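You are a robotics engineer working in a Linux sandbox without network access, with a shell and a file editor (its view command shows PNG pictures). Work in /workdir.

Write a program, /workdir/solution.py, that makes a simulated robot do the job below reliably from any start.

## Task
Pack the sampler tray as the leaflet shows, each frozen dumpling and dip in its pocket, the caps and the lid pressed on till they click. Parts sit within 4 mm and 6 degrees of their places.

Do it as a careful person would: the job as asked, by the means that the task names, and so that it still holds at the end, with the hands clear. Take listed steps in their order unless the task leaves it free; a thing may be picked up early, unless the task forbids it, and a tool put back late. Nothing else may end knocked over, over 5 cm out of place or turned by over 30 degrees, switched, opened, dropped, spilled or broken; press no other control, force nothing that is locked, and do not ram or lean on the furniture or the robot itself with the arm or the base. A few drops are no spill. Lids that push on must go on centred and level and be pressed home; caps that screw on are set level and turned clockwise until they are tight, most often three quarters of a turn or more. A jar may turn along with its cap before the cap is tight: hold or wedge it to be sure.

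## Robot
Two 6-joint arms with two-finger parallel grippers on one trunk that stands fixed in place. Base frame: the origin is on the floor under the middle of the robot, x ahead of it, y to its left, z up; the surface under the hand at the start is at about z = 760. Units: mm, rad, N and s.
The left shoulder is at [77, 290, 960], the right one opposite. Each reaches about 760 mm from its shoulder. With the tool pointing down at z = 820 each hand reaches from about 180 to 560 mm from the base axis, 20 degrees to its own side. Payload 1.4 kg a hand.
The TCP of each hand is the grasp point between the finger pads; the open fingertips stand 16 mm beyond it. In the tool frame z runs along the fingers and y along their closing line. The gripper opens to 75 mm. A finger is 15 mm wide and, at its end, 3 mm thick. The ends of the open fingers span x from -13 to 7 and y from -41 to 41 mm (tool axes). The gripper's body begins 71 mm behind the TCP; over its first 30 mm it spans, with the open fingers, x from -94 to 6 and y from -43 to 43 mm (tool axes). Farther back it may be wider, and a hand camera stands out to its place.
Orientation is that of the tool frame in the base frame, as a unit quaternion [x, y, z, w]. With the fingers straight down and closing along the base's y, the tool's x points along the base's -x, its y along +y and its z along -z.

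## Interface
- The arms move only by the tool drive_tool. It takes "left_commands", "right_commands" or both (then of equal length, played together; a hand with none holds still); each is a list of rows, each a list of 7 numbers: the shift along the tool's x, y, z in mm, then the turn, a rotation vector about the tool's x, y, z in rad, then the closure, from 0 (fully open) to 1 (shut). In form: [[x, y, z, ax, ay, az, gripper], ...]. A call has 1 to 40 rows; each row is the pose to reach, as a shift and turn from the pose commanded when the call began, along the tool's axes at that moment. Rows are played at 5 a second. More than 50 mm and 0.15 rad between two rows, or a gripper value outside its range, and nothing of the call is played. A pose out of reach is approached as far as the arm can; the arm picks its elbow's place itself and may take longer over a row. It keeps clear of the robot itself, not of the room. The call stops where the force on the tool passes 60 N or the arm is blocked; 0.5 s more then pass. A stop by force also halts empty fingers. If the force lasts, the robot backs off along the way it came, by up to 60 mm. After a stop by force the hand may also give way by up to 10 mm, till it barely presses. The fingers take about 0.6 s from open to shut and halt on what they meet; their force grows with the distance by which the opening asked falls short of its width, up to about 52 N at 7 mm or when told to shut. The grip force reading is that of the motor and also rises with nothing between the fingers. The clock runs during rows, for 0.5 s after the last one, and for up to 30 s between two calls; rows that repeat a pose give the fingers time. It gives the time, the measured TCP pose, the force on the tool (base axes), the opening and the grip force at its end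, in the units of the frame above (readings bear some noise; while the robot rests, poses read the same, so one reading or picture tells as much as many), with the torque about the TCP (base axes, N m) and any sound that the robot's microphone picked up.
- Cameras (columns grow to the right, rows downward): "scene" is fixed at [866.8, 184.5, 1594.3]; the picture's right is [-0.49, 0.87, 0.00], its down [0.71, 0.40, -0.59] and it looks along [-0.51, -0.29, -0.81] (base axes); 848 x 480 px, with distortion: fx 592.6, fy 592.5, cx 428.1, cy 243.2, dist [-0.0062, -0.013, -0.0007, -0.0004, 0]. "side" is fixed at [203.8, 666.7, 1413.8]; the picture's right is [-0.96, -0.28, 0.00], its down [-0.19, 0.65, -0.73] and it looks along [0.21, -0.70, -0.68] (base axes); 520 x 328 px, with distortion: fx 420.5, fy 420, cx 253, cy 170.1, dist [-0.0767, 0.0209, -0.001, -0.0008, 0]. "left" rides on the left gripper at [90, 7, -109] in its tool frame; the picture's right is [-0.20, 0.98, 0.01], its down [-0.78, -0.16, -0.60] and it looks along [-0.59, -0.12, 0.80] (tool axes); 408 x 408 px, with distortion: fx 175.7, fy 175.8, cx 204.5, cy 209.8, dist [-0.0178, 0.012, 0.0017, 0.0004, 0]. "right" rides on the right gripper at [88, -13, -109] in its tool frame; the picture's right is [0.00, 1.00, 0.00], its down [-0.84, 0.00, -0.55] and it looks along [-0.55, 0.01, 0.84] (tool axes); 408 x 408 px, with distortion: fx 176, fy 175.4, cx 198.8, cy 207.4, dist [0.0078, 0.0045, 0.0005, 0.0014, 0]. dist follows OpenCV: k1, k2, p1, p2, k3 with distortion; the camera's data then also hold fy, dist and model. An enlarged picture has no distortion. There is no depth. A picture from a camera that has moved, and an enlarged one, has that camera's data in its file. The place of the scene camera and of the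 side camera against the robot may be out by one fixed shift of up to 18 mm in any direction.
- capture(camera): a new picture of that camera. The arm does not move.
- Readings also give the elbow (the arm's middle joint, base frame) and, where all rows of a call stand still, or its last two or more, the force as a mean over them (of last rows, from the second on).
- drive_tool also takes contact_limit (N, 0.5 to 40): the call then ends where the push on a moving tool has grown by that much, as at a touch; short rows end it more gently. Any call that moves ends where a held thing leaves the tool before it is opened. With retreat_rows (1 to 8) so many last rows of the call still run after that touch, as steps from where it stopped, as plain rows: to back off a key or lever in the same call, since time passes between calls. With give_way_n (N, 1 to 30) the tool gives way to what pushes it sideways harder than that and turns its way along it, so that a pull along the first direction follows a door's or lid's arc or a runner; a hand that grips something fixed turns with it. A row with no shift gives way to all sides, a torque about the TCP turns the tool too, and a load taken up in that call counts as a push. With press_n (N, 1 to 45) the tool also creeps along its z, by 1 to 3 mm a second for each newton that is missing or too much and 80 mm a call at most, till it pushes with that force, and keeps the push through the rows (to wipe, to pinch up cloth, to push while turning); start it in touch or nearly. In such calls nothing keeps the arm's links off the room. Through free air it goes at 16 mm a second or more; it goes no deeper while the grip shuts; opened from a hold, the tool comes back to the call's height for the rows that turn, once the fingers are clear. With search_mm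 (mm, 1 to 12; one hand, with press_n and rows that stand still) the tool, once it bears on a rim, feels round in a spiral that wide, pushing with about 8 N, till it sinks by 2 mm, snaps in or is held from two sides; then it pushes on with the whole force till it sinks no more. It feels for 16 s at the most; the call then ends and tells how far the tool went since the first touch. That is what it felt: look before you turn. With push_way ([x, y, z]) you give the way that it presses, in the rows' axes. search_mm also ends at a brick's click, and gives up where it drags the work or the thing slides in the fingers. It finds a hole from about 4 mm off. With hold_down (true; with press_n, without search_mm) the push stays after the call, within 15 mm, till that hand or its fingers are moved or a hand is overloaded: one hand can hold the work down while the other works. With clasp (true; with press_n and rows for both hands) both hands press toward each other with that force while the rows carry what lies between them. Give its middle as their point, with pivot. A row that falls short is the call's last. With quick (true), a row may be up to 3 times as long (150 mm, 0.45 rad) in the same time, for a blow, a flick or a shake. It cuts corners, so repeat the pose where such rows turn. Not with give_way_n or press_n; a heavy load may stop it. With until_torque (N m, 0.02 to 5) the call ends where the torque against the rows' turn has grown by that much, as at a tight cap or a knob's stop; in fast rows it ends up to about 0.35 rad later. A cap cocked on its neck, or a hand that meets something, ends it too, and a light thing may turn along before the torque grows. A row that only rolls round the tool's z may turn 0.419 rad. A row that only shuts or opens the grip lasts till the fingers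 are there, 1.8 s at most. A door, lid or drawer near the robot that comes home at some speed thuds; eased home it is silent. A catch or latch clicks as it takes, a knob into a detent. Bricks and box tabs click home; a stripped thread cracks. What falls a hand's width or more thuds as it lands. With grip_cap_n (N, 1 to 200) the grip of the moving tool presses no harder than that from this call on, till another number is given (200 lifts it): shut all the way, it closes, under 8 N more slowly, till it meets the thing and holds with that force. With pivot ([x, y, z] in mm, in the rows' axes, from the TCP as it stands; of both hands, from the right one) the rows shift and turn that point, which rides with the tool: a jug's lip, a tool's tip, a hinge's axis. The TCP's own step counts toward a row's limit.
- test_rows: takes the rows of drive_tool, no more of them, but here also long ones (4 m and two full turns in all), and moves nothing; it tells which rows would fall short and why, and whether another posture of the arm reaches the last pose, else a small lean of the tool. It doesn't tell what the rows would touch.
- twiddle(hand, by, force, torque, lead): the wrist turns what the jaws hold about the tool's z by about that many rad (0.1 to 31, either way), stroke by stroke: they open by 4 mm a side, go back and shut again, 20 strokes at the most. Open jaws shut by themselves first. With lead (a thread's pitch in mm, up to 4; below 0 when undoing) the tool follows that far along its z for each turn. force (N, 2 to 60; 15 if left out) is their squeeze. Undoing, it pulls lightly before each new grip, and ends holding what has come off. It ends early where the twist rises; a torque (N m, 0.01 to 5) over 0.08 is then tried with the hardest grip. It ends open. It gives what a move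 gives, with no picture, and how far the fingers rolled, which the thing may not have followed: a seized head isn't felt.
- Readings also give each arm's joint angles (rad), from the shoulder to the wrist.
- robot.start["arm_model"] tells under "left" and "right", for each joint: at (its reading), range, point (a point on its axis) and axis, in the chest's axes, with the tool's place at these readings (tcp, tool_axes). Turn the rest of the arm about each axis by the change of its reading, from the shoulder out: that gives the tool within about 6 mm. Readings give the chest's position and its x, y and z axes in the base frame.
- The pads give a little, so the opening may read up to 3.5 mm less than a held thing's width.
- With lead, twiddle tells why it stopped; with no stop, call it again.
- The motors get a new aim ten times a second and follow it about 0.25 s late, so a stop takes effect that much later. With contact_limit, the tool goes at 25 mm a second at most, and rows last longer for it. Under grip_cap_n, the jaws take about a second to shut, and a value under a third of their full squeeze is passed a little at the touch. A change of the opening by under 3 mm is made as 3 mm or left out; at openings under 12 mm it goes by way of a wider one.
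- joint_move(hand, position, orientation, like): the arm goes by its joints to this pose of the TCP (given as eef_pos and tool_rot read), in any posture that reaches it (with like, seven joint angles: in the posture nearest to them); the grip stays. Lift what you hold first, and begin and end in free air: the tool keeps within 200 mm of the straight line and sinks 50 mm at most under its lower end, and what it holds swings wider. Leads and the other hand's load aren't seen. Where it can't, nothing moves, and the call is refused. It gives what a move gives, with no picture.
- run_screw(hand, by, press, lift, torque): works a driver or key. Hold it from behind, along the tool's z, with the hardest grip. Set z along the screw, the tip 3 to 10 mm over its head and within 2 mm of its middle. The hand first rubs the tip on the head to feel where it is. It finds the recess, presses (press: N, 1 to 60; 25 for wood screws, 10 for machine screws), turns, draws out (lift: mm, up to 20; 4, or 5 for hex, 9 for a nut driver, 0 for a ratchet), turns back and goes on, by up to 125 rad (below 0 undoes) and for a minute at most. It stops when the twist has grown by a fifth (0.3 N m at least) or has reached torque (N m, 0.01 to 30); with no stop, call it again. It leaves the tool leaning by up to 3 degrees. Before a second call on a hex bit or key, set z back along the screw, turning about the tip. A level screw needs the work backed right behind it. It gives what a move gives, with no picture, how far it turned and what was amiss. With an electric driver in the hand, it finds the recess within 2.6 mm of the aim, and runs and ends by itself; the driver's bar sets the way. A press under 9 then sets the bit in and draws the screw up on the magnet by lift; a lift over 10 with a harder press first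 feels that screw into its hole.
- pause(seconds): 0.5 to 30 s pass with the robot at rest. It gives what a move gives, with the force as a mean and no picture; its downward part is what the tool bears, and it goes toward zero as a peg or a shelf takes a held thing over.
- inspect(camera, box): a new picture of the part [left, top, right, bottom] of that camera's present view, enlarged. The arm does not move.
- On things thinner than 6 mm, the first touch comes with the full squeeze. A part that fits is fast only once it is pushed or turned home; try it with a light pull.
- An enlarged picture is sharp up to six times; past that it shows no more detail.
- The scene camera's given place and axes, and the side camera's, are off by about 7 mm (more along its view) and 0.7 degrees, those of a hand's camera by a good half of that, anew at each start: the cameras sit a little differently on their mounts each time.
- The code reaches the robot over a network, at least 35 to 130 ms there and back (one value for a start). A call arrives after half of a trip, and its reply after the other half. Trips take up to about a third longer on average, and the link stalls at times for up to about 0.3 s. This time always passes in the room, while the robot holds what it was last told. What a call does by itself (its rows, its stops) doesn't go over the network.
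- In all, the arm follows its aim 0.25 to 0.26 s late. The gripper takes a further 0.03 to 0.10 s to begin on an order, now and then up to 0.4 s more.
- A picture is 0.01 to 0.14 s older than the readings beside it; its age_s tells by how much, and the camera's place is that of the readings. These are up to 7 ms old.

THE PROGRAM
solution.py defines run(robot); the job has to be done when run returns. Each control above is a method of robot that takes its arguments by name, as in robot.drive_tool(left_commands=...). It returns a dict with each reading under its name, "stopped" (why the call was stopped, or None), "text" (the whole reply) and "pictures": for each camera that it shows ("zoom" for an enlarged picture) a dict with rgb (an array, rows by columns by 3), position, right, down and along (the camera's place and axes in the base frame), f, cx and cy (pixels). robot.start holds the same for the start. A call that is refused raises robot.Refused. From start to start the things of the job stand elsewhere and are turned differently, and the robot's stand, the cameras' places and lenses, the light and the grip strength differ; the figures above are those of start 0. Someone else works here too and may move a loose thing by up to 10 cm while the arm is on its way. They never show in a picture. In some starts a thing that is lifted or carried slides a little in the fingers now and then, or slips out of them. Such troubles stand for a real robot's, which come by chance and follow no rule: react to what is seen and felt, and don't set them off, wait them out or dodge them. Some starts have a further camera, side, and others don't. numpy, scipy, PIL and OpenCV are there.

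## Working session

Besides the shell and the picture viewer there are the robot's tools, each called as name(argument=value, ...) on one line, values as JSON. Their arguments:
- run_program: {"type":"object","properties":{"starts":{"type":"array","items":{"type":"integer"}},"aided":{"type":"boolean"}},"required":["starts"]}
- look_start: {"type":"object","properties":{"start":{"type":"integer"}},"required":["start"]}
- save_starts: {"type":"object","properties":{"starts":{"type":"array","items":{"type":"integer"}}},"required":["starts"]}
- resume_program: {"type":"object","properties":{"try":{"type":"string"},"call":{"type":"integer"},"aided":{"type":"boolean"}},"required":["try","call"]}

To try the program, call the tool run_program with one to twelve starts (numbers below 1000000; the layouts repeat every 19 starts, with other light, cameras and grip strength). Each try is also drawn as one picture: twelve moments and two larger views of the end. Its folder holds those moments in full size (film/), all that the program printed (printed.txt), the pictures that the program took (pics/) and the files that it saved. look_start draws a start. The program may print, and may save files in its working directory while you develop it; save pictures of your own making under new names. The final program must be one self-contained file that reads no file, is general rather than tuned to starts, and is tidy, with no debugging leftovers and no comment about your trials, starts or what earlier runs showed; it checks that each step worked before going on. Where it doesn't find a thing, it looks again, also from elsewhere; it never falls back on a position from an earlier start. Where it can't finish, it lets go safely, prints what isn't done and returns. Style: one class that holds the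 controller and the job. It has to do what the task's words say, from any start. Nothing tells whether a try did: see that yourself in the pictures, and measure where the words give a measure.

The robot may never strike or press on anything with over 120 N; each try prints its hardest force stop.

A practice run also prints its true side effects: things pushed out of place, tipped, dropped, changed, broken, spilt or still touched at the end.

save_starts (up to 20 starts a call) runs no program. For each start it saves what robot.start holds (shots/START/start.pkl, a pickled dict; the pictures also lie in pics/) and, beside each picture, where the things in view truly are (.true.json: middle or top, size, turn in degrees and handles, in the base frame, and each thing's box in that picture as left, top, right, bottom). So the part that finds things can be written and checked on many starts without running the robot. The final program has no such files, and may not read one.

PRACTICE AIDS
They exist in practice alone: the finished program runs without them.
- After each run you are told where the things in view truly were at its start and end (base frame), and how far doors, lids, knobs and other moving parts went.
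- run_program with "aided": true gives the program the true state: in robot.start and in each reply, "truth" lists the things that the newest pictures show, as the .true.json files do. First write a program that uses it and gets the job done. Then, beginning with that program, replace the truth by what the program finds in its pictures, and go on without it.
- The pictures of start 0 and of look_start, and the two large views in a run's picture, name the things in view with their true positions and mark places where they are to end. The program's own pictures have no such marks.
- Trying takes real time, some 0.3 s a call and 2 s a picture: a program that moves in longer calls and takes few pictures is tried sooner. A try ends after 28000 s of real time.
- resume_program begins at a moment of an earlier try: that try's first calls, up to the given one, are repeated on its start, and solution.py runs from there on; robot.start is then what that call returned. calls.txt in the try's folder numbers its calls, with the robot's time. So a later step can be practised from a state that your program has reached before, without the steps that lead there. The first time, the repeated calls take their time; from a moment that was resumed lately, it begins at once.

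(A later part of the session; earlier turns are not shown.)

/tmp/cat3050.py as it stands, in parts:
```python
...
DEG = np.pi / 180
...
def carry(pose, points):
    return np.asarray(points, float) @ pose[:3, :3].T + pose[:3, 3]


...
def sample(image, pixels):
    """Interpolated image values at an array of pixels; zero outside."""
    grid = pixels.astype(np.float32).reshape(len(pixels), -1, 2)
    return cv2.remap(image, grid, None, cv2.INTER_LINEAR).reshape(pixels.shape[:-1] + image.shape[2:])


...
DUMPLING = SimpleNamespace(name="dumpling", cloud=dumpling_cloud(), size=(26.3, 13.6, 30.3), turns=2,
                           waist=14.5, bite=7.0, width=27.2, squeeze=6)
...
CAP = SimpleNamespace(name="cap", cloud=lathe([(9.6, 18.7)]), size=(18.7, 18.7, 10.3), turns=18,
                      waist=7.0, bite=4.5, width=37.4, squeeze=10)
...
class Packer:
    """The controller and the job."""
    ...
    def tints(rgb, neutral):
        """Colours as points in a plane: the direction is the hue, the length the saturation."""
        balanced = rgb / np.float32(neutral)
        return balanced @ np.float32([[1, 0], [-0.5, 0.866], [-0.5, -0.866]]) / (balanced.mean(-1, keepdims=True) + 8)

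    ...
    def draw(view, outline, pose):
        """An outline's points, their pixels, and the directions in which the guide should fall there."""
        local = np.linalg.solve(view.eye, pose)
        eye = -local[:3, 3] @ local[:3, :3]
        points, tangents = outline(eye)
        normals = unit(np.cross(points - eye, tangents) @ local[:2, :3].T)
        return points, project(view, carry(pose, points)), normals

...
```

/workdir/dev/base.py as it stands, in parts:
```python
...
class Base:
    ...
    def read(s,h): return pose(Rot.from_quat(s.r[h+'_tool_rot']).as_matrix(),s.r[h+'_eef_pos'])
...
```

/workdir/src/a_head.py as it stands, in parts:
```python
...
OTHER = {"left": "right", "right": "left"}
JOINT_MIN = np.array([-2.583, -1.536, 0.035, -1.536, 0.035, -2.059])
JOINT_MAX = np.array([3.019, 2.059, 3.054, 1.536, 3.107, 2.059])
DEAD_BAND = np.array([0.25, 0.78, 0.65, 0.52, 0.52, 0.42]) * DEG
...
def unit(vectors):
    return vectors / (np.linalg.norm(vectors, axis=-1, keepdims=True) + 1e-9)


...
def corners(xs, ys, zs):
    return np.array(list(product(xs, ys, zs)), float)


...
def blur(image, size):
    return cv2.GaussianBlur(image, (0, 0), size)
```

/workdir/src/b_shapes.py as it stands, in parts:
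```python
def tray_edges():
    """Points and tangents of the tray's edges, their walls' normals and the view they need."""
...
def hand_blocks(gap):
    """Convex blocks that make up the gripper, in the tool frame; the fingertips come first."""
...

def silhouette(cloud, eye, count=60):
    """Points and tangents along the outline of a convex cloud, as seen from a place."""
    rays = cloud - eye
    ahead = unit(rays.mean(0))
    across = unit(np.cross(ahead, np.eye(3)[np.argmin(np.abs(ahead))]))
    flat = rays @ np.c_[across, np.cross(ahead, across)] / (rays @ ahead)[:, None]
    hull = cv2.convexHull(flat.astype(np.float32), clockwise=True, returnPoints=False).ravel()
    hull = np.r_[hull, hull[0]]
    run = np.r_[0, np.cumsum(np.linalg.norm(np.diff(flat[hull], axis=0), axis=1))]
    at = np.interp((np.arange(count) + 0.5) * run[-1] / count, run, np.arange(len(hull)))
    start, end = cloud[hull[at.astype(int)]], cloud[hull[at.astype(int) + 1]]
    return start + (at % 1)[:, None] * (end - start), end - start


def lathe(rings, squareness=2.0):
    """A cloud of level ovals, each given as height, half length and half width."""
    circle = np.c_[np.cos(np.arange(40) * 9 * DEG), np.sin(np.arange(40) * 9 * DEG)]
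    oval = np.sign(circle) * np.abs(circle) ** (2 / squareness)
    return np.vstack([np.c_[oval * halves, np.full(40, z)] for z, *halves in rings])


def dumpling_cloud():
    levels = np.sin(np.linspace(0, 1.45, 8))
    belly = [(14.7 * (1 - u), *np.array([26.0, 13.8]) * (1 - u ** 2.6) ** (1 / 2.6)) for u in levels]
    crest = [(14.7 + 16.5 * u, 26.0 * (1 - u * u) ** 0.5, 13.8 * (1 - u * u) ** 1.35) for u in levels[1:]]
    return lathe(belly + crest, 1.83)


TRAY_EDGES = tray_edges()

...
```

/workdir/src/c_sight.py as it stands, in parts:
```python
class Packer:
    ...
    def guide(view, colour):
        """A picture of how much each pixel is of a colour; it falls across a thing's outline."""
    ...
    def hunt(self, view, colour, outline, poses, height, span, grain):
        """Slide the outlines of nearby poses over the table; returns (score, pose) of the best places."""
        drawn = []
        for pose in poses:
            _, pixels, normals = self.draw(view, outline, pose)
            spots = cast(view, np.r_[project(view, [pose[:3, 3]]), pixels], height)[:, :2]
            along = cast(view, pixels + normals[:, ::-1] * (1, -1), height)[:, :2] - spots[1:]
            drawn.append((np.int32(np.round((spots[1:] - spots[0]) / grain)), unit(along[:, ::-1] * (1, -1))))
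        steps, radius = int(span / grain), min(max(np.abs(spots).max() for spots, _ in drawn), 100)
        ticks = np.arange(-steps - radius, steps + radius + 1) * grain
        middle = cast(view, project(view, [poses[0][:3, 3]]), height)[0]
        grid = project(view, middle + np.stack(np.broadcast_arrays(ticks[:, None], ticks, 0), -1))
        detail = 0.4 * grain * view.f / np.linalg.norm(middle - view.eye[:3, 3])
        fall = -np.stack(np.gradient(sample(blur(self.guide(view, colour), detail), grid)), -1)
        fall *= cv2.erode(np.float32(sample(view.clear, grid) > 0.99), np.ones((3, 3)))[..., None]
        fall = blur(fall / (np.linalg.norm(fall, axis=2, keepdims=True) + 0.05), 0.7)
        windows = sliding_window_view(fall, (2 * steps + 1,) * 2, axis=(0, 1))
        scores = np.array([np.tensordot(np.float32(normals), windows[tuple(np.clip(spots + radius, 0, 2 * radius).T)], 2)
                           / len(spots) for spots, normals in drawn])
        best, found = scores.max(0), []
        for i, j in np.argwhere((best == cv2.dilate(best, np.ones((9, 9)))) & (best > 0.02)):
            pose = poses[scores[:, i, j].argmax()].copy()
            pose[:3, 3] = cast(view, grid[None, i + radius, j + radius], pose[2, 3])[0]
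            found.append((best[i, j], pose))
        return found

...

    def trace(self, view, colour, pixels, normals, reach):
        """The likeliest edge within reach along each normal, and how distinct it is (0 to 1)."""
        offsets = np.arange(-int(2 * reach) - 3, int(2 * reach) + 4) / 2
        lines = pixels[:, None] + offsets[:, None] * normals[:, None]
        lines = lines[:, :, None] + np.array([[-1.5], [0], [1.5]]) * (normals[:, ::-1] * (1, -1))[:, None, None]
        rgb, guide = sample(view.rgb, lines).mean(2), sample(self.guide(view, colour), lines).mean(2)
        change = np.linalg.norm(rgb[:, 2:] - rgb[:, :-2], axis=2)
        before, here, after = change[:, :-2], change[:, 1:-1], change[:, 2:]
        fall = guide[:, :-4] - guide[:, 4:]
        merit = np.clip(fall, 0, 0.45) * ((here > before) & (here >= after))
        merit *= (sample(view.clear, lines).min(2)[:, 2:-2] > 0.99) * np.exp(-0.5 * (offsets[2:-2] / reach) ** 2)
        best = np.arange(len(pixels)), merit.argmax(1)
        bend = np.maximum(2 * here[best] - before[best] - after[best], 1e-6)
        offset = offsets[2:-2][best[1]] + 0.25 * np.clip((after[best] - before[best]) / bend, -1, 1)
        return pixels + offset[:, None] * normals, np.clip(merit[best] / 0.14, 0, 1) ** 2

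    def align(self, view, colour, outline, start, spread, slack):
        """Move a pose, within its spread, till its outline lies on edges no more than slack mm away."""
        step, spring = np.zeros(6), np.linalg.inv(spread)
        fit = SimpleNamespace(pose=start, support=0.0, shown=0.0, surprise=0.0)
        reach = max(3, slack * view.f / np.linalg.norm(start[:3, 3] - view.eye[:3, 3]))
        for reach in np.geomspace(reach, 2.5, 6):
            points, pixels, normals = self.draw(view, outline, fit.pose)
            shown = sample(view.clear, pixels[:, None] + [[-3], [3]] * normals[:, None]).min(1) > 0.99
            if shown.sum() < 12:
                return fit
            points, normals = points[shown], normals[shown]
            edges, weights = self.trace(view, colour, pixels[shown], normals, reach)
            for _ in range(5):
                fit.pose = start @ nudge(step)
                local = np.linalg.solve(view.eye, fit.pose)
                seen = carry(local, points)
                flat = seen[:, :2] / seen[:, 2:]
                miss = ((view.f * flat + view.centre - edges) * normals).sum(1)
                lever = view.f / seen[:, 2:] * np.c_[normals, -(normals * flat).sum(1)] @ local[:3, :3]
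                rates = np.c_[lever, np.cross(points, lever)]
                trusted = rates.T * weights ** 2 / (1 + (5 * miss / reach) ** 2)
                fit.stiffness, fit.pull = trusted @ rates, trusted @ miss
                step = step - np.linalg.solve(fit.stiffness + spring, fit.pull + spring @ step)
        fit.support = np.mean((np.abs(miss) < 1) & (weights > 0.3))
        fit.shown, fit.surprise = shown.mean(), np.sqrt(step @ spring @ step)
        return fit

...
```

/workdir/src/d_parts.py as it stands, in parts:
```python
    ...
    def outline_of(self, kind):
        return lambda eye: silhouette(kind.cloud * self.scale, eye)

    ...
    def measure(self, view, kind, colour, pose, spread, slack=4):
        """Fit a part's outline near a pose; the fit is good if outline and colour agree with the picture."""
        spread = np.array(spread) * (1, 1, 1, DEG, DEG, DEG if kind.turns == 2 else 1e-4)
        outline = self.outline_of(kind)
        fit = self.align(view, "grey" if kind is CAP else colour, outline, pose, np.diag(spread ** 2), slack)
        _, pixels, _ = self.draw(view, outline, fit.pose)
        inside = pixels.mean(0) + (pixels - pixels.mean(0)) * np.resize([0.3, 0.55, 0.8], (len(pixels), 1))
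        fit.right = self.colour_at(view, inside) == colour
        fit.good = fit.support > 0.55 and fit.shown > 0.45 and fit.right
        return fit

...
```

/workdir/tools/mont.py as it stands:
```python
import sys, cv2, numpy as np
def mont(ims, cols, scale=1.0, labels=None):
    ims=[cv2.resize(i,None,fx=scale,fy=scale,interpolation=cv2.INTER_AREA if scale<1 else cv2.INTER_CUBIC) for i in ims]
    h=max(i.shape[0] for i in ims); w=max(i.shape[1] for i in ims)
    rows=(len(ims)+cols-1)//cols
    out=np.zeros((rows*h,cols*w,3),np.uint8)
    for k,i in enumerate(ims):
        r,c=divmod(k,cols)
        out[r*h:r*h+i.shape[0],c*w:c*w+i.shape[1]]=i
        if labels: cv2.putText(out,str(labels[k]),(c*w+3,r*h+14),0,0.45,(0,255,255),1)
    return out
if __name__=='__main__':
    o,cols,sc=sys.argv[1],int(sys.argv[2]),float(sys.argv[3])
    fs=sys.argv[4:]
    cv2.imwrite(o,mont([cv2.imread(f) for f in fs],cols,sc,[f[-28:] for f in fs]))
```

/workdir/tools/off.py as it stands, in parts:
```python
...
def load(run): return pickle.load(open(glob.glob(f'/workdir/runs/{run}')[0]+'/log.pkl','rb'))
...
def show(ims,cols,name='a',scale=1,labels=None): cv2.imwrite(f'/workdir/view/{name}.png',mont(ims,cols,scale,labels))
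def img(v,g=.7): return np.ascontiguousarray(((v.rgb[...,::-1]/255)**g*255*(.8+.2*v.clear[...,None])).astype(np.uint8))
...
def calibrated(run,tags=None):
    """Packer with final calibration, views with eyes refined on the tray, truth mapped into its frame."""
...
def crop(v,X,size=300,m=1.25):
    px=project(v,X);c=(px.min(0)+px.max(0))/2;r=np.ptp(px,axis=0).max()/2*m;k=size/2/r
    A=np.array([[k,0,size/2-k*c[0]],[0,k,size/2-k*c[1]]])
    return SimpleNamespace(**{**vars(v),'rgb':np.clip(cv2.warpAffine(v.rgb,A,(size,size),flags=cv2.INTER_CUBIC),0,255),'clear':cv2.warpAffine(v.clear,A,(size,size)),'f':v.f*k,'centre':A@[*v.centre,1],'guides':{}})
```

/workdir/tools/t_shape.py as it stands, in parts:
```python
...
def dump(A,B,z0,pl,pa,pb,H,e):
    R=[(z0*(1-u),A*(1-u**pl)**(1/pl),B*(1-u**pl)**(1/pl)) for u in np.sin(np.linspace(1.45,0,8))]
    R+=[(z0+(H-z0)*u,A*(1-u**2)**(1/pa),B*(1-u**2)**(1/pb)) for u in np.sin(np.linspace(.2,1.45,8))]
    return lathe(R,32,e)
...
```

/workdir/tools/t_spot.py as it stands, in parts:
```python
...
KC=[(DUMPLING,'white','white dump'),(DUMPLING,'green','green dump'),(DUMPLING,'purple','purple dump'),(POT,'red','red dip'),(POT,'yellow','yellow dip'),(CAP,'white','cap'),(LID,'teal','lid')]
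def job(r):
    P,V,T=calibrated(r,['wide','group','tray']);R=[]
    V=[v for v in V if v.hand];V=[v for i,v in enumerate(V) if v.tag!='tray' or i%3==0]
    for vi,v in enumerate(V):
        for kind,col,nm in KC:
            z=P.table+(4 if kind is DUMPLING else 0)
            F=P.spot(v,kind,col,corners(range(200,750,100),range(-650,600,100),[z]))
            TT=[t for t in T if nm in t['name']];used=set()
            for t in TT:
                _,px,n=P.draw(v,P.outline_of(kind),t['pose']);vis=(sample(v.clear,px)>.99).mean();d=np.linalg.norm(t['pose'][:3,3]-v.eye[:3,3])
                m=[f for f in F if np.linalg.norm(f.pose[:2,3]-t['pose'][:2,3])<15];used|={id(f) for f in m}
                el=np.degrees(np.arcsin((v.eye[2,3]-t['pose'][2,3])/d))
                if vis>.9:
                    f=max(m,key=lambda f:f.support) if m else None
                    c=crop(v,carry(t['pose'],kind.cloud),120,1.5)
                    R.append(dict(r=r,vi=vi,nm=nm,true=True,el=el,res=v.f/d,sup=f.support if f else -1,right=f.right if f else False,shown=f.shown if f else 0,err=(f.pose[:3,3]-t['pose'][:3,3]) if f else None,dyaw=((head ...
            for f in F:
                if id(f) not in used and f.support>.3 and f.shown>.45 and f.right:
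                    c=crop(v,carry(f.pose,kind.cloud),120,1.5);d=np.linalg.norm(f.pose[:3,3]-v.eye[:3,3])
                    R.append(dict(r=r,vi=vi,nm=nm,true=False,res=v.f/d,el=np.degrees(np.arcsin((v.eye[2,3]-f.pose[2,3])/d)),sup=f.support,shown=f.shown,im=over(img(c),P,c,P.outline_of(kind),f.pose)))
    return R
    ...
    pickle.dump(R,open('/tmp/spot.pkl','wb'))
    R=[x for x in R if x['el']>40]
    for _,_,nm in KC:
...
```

View /workdir/view/a.png

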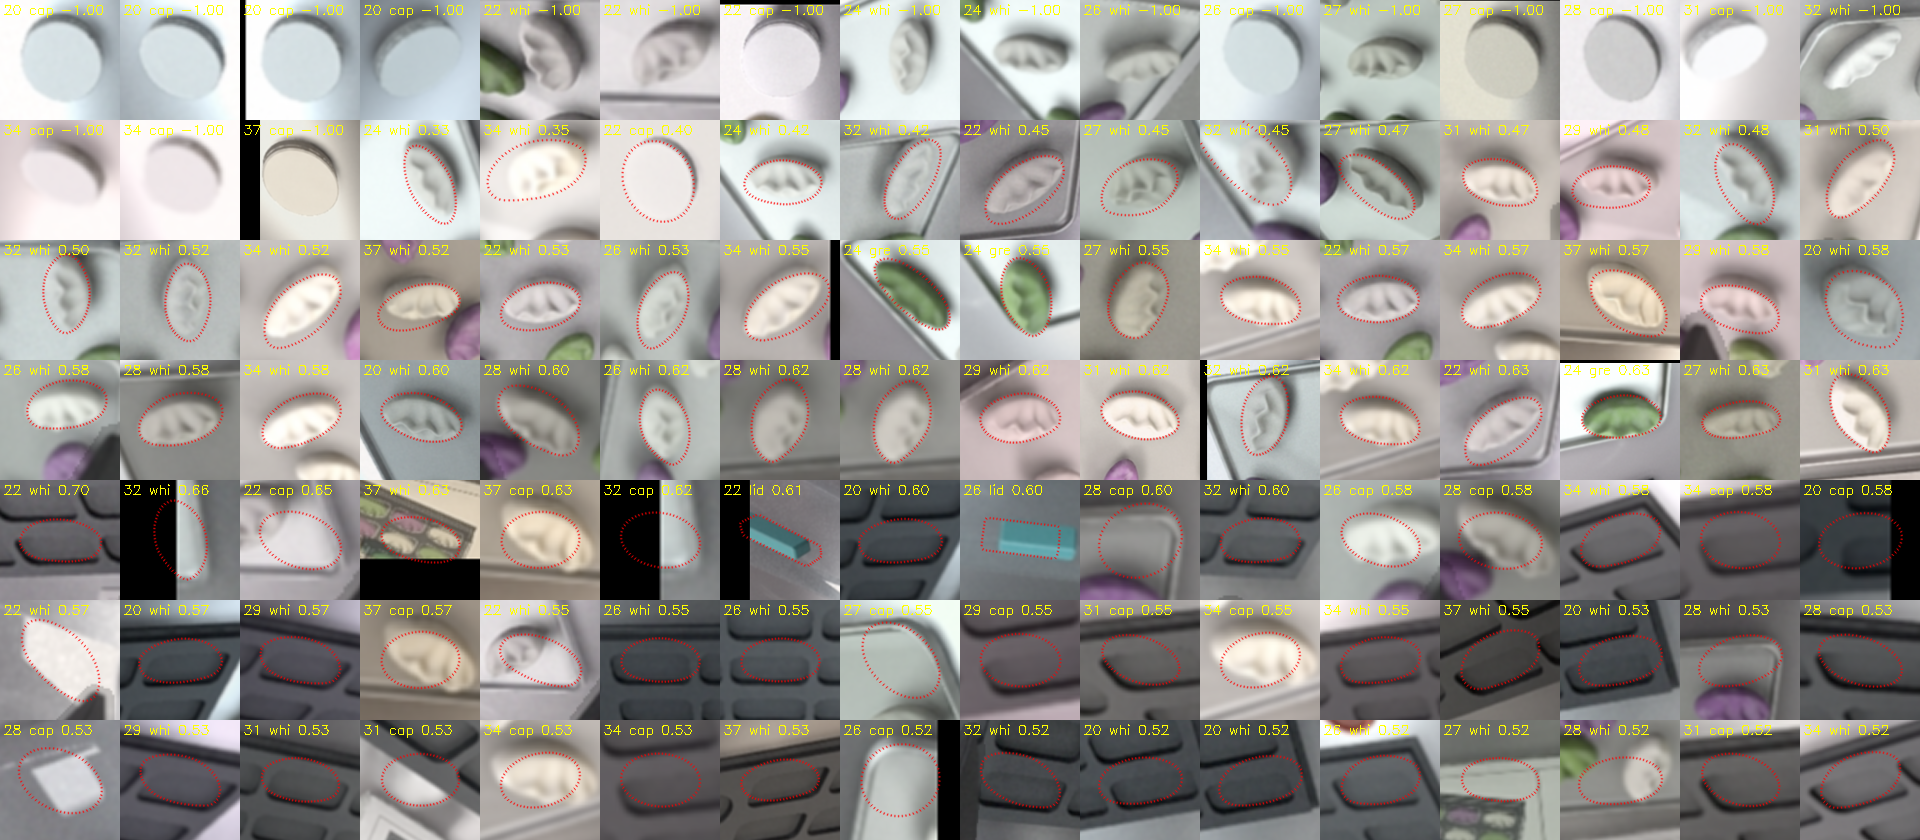

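```bash
cd /workdir && cat > tools/mkwhite.py <<'E'
from off import *
D=[]
for r in '20 22 24 26 27 28 29 31 32 34 37'.split():
    P,V,T=calibrated(r,['wide','group','tray'])
    V=[v for v in V if v.hand]
    for v in V: v.rgb=np.float16(v.rgb);v.tints=np.float16(v.tints);v.clear=np.uint8(v.clear);v.guides={}
    P.robot=None
    pickle.dump((P.state,[vars(v) for v in V],T),open(f'/tmp/views{r}.pkl','wb'))
E
python tools/mkwhite.py
cat >> tools/off.py <<'E'
RUNS='20 22 24 26 27 28 29 31 32 34 37'.split()
def cached(r):
    s,V,T=pickle.load(open(f'/tmp/views{r}.pkl','rb'));P=Packer.__new__(Packer);P.state=s;P.random=np.random.default_rng(0);P.things=[]
    return P,[SimpleNamespace(**{**v,**{k:np.float32(v[k]) for k in('rgb','tints','clear')}}) for v in V],T
def grey(g,k): return cv2.cvtColor(np.uint8(np.clip(128+(g-np.median(g))*k,0,255)),cv2.COLOR_GRAY2BGR)
E
cat > /tmp/t.py <<'E'
import sys;sys.path.insert(0,'/workdir/tools')
from off import *
ims=[];lab=[]
for r in RUNS:
    P,V,T=cached(r);C=[]
    for v in V:
        for t in T:
            if 'white dump' not in t['name']: continue
            _,px,n=P.draw(v,P.outline_of(DUMPLING),t['pose']);d=np.linalg.norm(t['pose'][:3,3]-v.eye[:3,3])
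            if (sample(v.clear,px)>.99).mean()>.95 and (v.eye[2,3]-t['pose'][2,3])/d>.7: C.append((v.f/d,v,t))
    C.sort(key=lambda c:-c[0])
    for res,v,t in C[:12:3]:
        X=carry(t['pose'],DUMPLING.cloud);c=crop(v,X,150,1.5);ims.append(img(c,1));lab.append('%s %.1f'%(r,res))
        a=v.tints@np.float32([np.cos(40*DEG),np.sin(40*DEG)]);w=SimpleNamespace(**{**vars(v),'rgb':np.float32(np.dstack([a*100+100]*3))})
        ims.append(grey(crop(w,X,150,1.5).rgb[...,0],12));lab.append('')
        b=np.log(v.rgb.mean(2)+8);g=np.hypot(*np.gradient(b));w.rgb=np.float32(np.dstack([g*4000]*3))
        ims.append(np.uint8(crop(w,X,150,1.5).rgb));lab.append('')
show(ims,12,labels=lab)
E
python /tmp/t.py
```

```text
(no output)
```

View /workdir/view/a.png

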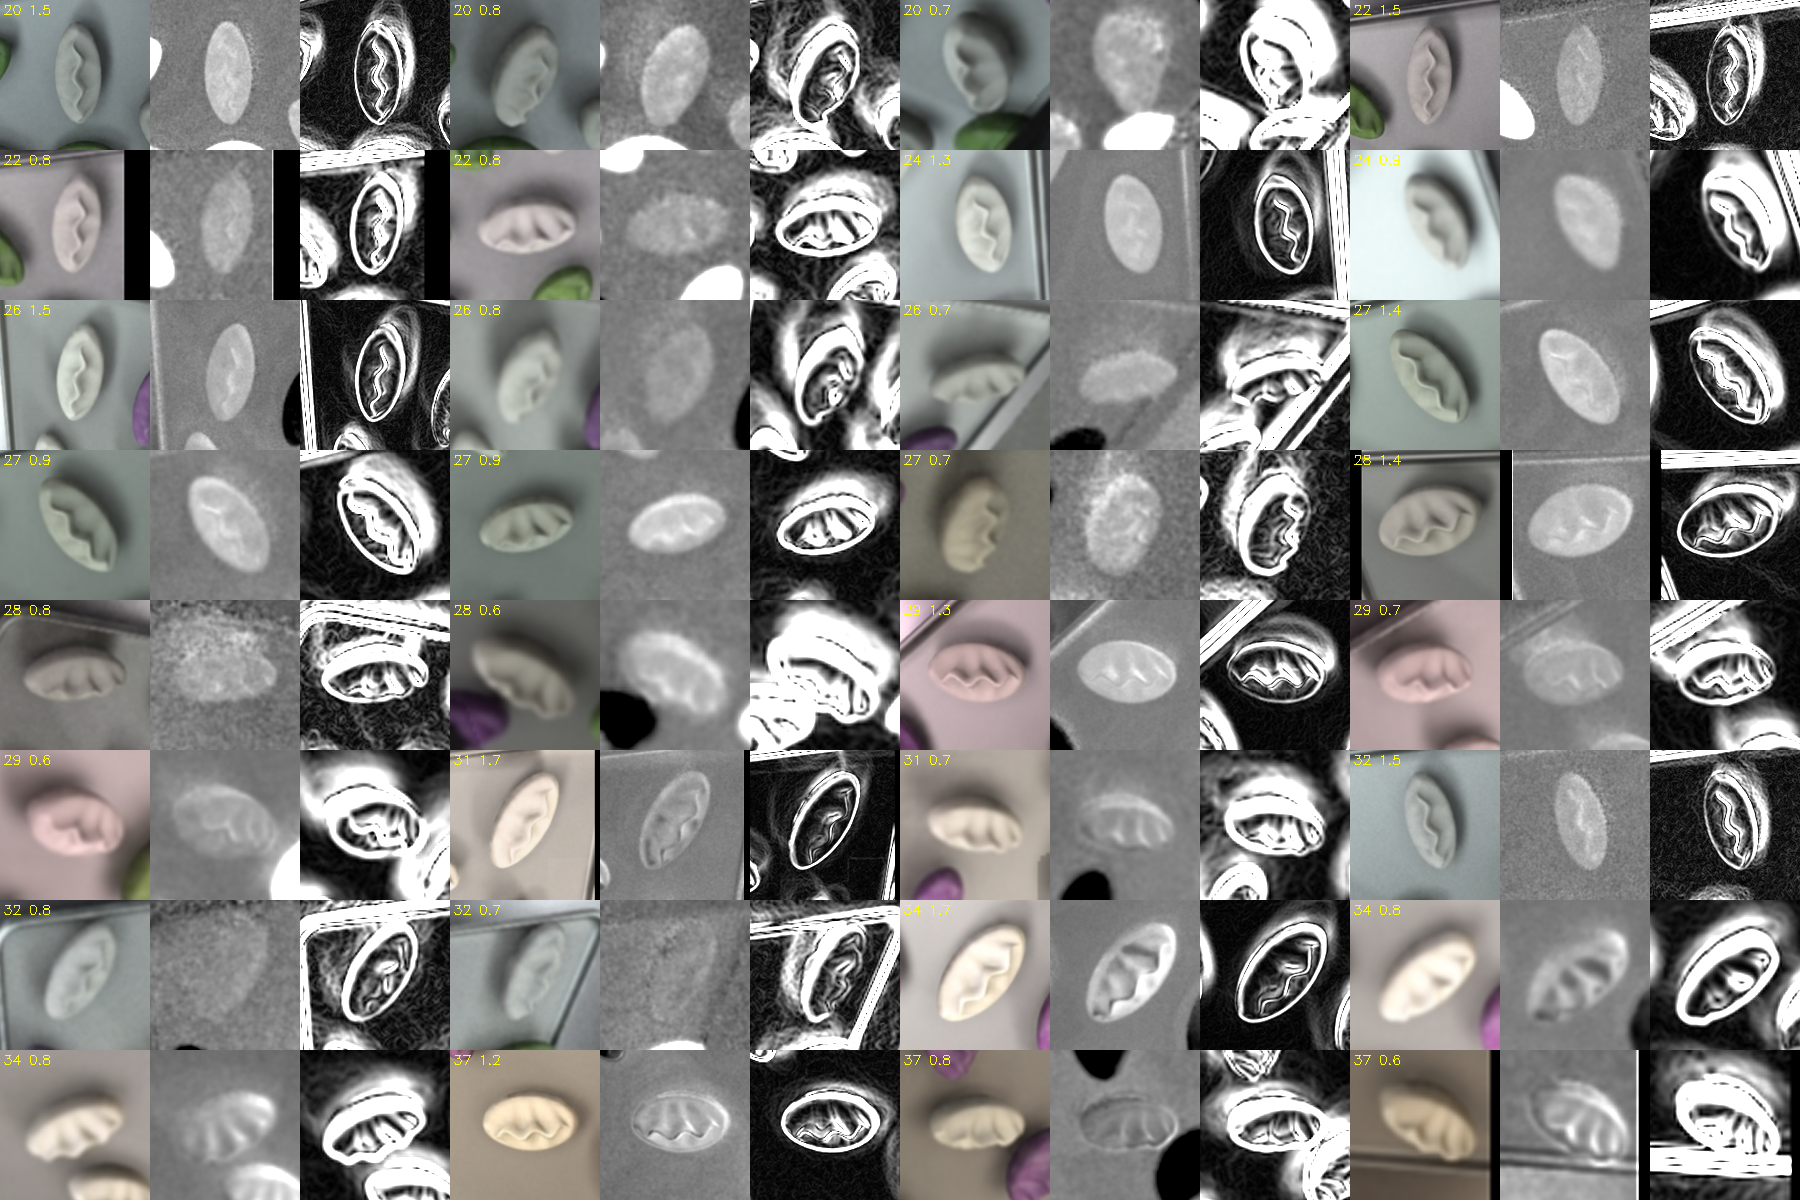

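```bash
cd /workdir && python - <<'E'
s=open('src/c_sight.py').read()
a=s.index('    def trace(');b=s.index('    def align(')
s=s[:a]+'''    def trace(self, view, colour, pixels, normals, reach):
        """The likeliest edge within reach along each normal, and how distinct it is (0 to 1)."""
        def fall(values, width):
            return (np.roll(values, width, 1) - np.roll(values, -width, 1))[:, 6:-6]

        offsets = np.arange(-int(2 * reach) - 7, int(2 * reach) + 8) / 2
        lines = pixels[:, None] + offsets[:, None] * normals[:, None]
        lines = lines[:, :, None] + np.array([[-1.5], [0], [1.5]]) * (normals[:, ::-1] * (1, -1))[:, None, None]
        rgb = sample(view.rgb, lines).mean(2)
        change = np.linalg.norm(fall(rgb, 1), axis=2)
        merit = np.clip(fall(sample(self.guide(view, colour), lines).mean(2), 2), 0, 0.45)
        if colour != "grey":
            near, far = fall(np.log(rgb + 8), 2), fall(np.log(rgb + 8), 6)
            sharp = np.clip(SH * (unit(near) * (near - far / 3)).sum(2), 0, 0.2)
            merit = sharp * (1 + MM * merit)
        before, after = np.roll(change, 1, 1), np.roll(change, -1, 1)
        merit *= (change > before) & (change >= after) & (sample(view.clear, lines).min(2)[:, 6:-6] > 0.99)
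        merit *= np.exp(-0.5 * (offsets[6:-6] / reach) ** 2) * (np.abs(offsets[6:-6]) <= reach)
        best = np.arange(len(pixels)), merit.argmax(1)
        bend = np.maximum(2 * change[best] - before[best] - after[best], 1e-6)
        offset = offsets[6:-6][best[1]] + 0.25 * np.clip((after[best] - before[best]) / bend, -1, 1)
        return pixels + offset[:, None] * normals, np.clip(merit[best] / 0.14, 0, 1) ** 2

'''+s[b:]
s=s.replace('''        reach = max(3, slack * view.f / np.linalg.norm(start[:3, 3] - view.eye[:3, 3]))
        for reach in np.geomspace(reach, 2.5, 6):''','''        zoom = view.f / np.linalg.norm(start[:3, 3] - view.eye[:3, 3])
        for reach in np.geomspace(max(3, slack * zoom), max(2.5, 1.4 * zoom), 6):''')
s=s.replace("np.mean((np.abs(miss) < 1) & (weights > 0.3))","np.mean((np.abs(miss) < reach / 2.5) & (weights > 0.3))")
s=s.replace('''        fall = blur(fall / (np.linalg.norm(fall, axis=2, keepdims=True) + 0.05), 0.7)
''','''        fall = fall / (np.linalg.norm(fall, axis=2, keepdims=True) + (EPS if colour == "white" else 0.05))
        if colour == "white":
            fall, drawn = either_way(fall), [(spots, either_way(normals)) for spots, normals in drawn]
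        fall = blur(fall, 0.7)
''')
open('src/c_sight.py','w').write(s)
s=open('src/a_head.py').read()
s+='''def either_way(vectors):
    """Plane vectors extended so that their dot product is also high when they point opposite ways."""
    x, y = np.moveaxis(vectors, -1, 0)
    return np.stack([PW * x, PW * y, x * x - y * y, 2 * x * y], -1)
import os
SH,MM,EPS,PW=[float(os.environ.get(k,v)) for k,v in dict(SH=6,MM=3,EPS=.015,PW=.6).items()]


'''
open('src/a_head.py','w').write(s)
s=open('src/d_parts.py').read().replace('"grey" if kind is CAP else colour','colour')
open('src/d_parts.py','w').write(s)
s=open('tools/t_spot.py').read()
s=s.replace("P,V,T=calibrated(r,['wide','group','tray'])","P,V,T=cached(r)").replace("V=[v for i,v in enumerate(V) if v.tag!='tray' or i%3==0]","V=[v for i,v in enumerate(V) if v.tag!='tray']").replace("for kind,col,nm in KC:\n            z","for kind,col,nm in KC:\n            z").replace("def job","KC=[k for k in KC if os.environ.get('K','') in k[1]]\ndef job").replace("x['el']>40","x['el']>45")
open('tools/t_spot.py','w').write(s)
E
K=white python tools/t_spot.py
```

```text
48.33928394317627
white dump 79 sup pct [-1.    0.53  0.58  0.65  0.75] wrongcol 0 err [ 1.76  1.91 -4.35] [3.88 2.72 4.41] yaw 3.9 false [0.78 0.75 0.75 0.75 0.71 0.7  0.7  0.7  0.7  0.7 ]
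cap 36 sup pct [-1.   -1.   -0.12  0.97  1.  ] wrongcol 0 err [ 0.12 -0.75 -0.68] [1.39 1.43 2.47] yaw 58.2 false [0.75 0.72 0.68 0.68 0.68 0.68 0.67 0.67 0.65 0.65]
```

```bash
cd /workdir && python tools/mont.py view/a.png 3 1.5 runs/007_start17/v{257,266,274,277,289,224}*.png; grep -n -A400 "===== clear" runs/007_start17/notes.txt | grep -v truth | cut -c1-190 | head -40; grep "truth clear" runs/007_start17/notes.txt | cut -c1-160
```

```text
275:318 #253 ===== clear sampler lid right 0
276-321 #255 hover lid teal sup 0.33 shown 1.00 [-4.05 -1.97  0.54  0.05 -0.02  1.18]
279-323 #257 open lid teal sup 0.63 shown 1.00 [-1.51 -1.07  0.92  0.05 -0.04 -0.96]
282-325 #259    settle [ 2.7 -1.5  0.4] [-0.1 -1.9 -0.1] [ 0.3 -0.4 -0.1] [-0.08 -0.19  0.02]
283-327 #260 gap 14.9 14.427617321796074 27.2
284-328 #261 gap 14.9 28.2
285-328 #262 shut lid teal sup 0.74 shown 0.45 [ 1.01  0.59  0.77  0.45 -0.57 -0.07]
288-328 #262    hold [ 0.54  0.59  1.1   0.56 -0.63 -0.06]
289-334 #264 gap 14.9
290-336 #266    tray False [396.1  -39.39 776.56  -1.34   1.01] [-0.  0. -0.  0.  0. -0.]
291-336 #266 held lid teal sup 0.70 shown 0.45 [-0.25  0.17  0.02  0.14  0.43  0.15]
294-336 #266    hold [ 0.29  0.76  1.13  0.7  -0.19  0.1 ]
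295-338 #268    settle [-0.7 -1.2 -1.4] [-0.3 -0.3 -1.1] [-0.2  0.1 -0.2] [ 0.08 -0.13  0.04]
296-339 #269    down 9 [-0.3   0.54  8.02  0.01  0.07 -0.02] [-0.7  0.   1.2] 14.9
297-340 #270    down 6 [-0.51  0.59  5.95 -0.    0.05  0.04] [0.3 0.  0. ] 14.9
298-341 #271    down 3 [-0.3   0.57  5.45 -0.06  0.02 -0.01] [0.3 0.4 0.6] 14.9
299-342 #272    down 0 [-0.31  0.37  5.   -0.09 -0.01  0.04] [0.6 1.  3.2] 14.9
300-344 #273    down -3 [-0.23  0.24  3.92 -0.16 -0.04 -0.04] [ 0.8 -0.4  3.5] 14.9
301-344 #274    tray False [396.1  -39.39 776.56  -1.34   1.01] [-0.  0. -0.  0.  0. -0.]
302-344 #274 down lid teal sup 0.70 shown 0.45 [-0.26  0.23  0.31  0.17  0.1   0.16]
305-347 #277    tray False [396.1  -39.39 776.56  -1.34   1.01] [-0.  0. -0.  0. -0.  0.]
306-347 #277 free lid teal sup 0.60 shown 1.00 [-0.42 -0.02  0.91 -0.29 -0.64 -0.21]
309-347 #277    result [-0.91  0.45  5.14 -0.28 -0.58 -0.1 ]
310-350 #279    settle [-0.   0.3  0. ] [-0.21 -0.37  0.11]
311-352 #280    press 0 [0.17 0.44 0.46] [1.6 1.7 4.4]
312-353 #281    press -4 [-0.31  0.45  0.14] [-0.4 -0.9  2.8]
313-354 #282    press -8 [ 0.15  0.47 -0.18] [1.6 0.  6.2]
314-355 #283 TEXT None ['heard: snap'] ['heard']
315-355 #283    press -14 [ 0.    0.6  -1.59] [-0.8  0.9  9.2]
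316-356 #284    press -20 [ 0.13  0.5  -1.96] [-0.5  1.5 13.8]
317-358 #285    press -28 [ 0.2   0.49 -2.6 ] [-1.1  1.6 15.8]
318-359 #286    press -36 [ 0.29 -0.3  -3.91] [-2.5  1.4 17.5]
319-362 #289    tray False [396.1  -39.39 776.56  -1.34   1.01] [-0.  0. -0. -0.  0. -0.]
320-362 #289 pressed lid teal sup 0.60 shown 1.00 [-1.5  -0.24  3.37 -0.26 -1.31 -0.44]
323-362 #289    result [-1.5  -0.24  3.37 -0.26 -1.31 -0.44]
321 #255    truth clear sampler lid [514.0, -342.0, 794.0] -147.0 0 [763.0, 825.0] in tray [323.13  46.55 -11.8  -70.18]
323 #257    truth clear sampler lid [514.0, -342.0, 794.0] -147.0 0 [763.0, 825.0] in tray [323.13  46.55 -11.8  -70.18]
328 #262    truth clear sampler lid [514.0, -342.0, 794.0] -147.0 0 [763.0, 825.0] in tray [323.13  46.55 -11.8  -70.18]
336 #266    truth clear sampler lid [394.0, -38.0, 807.0] -77.0 2 [772.0, 842.0] in tray [-0.23 -0.97 -2.8  -0.18]
344 #274    truth clear sampler lid [394.0, -38.0, 801.0] -77.0 1 [768.0, 834.0] in tray [-0.23 -0.97 -6.8  -0.18]
347 #277    truth clear sampler lid [395.0, -38.0, 800.0] -77.0 0 [769.0, 832.0] in tray [-0.    0.   -5.8  -0.18]
362 #289    truth clear sampler lid [395.0, -38.0, 799.0] -77.0 0 [768.0, 830.0] in tray [-0.    0.   -6.8  -0.18]
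```

View /workdir/view/a.png

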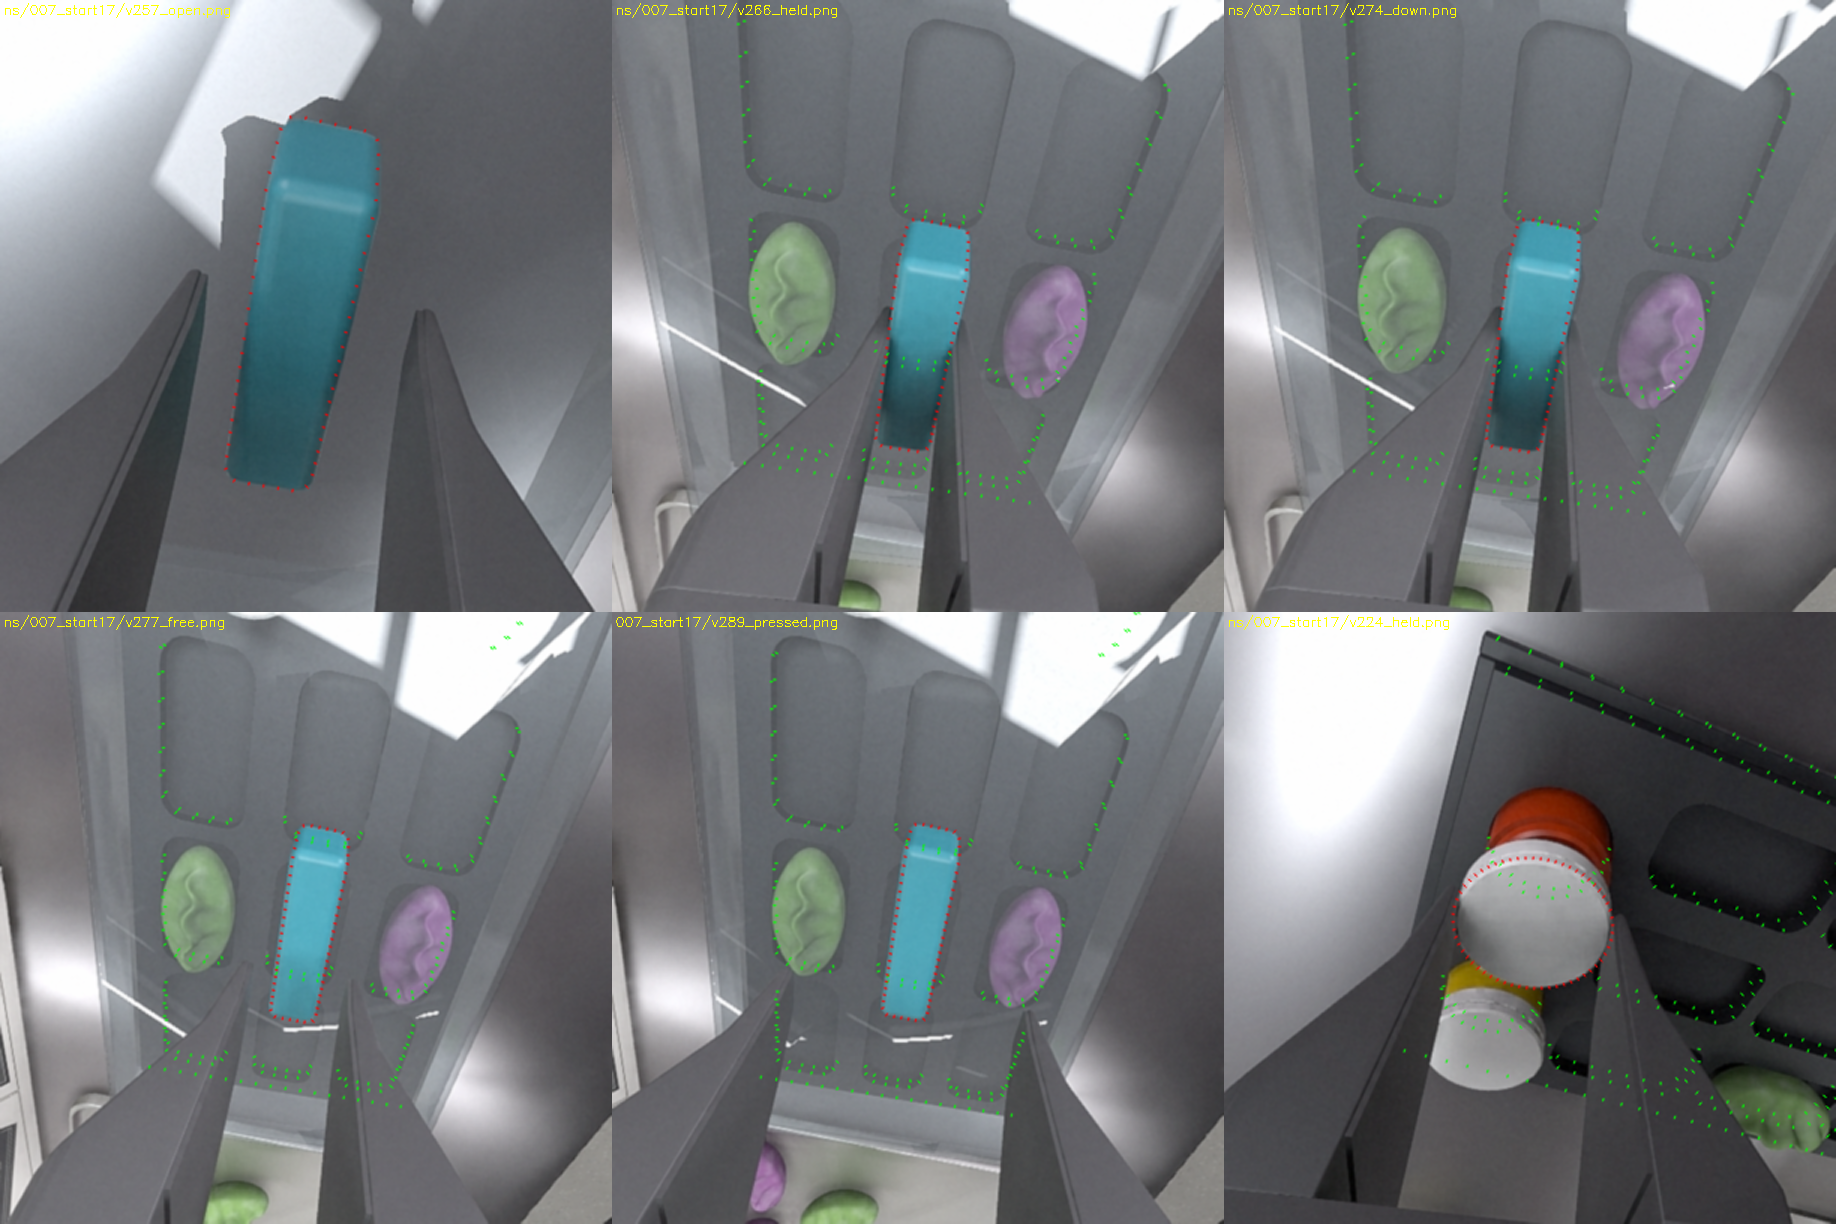

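```bash
cd /workdir
python - <<'E'
s=open('src/a_head.py').read()
s=s.replace('''JOINT_MIN = np.array([-2.583, -1.536, 0.035, -1.536, 0.035, -2.059])
JOINT_MAX = np.array([3.019, 2.059, 3.054, 1.536, 3.107, 2.059])''','''JOINT_MIN = np.array([-1.4, -1.46, 0.55, -1.47, 0.6, -1.99])
JOINT_MAX = np.array([1.4, 1.99, 2.9, 1.47, 2.55, 1.99])
JOINT_STIFFNESS = np.array([80, 80, 80, 10, 10, 10]) * 1000.0''')
open('src/a_head.py','w').write(s)

s=open('src/b_shapes.py').read()
a=s.index('TRAY_EDGES = tray_edges()')
s=s[:a]+'''def leaflet_outline(eye):
    """Points and tangents along the leaflet's border and round its pictures of the tray."""
    points, tangents = [], []
    for figure, spacing in zip(LEAFLET_FIGURES, (25, 5, 8, 8)):
        ends = np.c_[np.zeros(4), figure]
        for start, end in zip(ends, np.roll(ends, -1, 0)):
            for point in np.linspace(start, end, int(np.linalg.norm(end - start) / spacing) + 2)[1:-1]:
                points.append(point)
                tangents.append(end - start)
    return np.array(points), np.array(tangents)


TRAY_EDGES = tray_edges()

# For each kind of part at scale 1, from the middle of its foot: the cloud whose outline shows, half its length and
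# width and its height, the turns that leave it the same, the height at which it is gripped, the lowest height of a
# fingertip, its width there for each turn of the hand, the squeeze that it gets and how far it sinks into its seat.
DUMPLING = SimpleNamespace(name="dumpling", cloud=dumpling_cloud(), size=(26.3, 13.6, 30.3), turns=2,
                           waist=14.7, low=9.5, widths={0: 27.0}, squeeze=6, sink=6.5)
POT = SimpleNamespace(name="pot", cloud=lathe([(0, 14), (1.4, 16.7), (20, 16.7), (26, 15.3), (27.3, 14)]),
                      size=(16.7, 16.7, 27.3), turns=18, waist=17.0, low=11.0, widths={0: 33.2}, squeeze=12, sink=6.5)
CAP = SimpleNamespace(name="cap", cloud=lathe([(9.6, 18.7)]), size=(18.7, 18.7, 10.3), turns=18,
                      waist=7.0, low=2.5, widths={0: 37.2}, squeeze=10, sink=7.0)
LID = SimpleNamespace(name="lid", cloud=(corners((-26.8, 26.8), (-5.5, 5.5), (43, 60.4))[:, None]
                                         + 2 * unit(corners(*[(-1, 0, 1)] * 3))).reshape(-1, 3),
                      size=(124.6, 74.0, 62.4), turns=2, waist=54.0, low=45.5, widths={0: 15.2, 90: 57.5}, squeeze=30,
                      sink=7.3)


'''
s=s.replace('''def silhouette(''','''def hand_points(gap):
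    """Points all over the fingers, and over the rest of the hand with its camera and its wrist."""
    blocks = hand_blocks(gap) + [corners((68, 105), (-28, 28), (-88, -128)), corners((-140, -10), (-35, 35), (-135, -200))]
    filled = [np.unique(((block + block[:, None]) / 2).reshape(-1, 3), axis=0) for block in blocks]
    return np.vstack(filled[:2]), np.vstack(filled[2:])


def silhouette(''')
open('src/b_shapes.py','w').write(s)
def uv(c,r): return (round((220-.4*c)-(220-.4*870.5),1),round(340-.4*r,1))
for F in([(52,138),(1048,138),(1048,850),(52,850)],[(735,660),(735,822),(1006,822),(1006,660)],[(446,665),(419,780),(657,820),(685,703)],[(141,268),(113,372),(326,409),(353,303)],[(685,231),(1003,230),(367,441),(686,440)],[(557,512),(547,556)],[(778,692),(845,741),(912,789)]): print([uv(*p) for p in F])
E
```

```text
[(327.4, 284.8), (-71.0, 284.8), (-71.0, 0.0), (327.4, 0.0)]
[(54.2, 76.0), (54.2, 11.2), (-54.2, 11.2), (-54.2, 76.0)]
[(169.8, 74.0), (180.6, 28.0), (85.4, 12.0), (74.2, 58.8)]
[(291.8, 232.8), (303.0, 191.2), (217.8, 176.4), (207.0, 218.8)]
[(74.2, 247.6), (-53.0, 248.0), (201.4, 163.6), (73.8, 164.0)]
[(125.4, 135.2), (129.4, 117.6)]
[(37.0, 63.2), (10.2, 43.6), (-16.6, 24.4)]
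```

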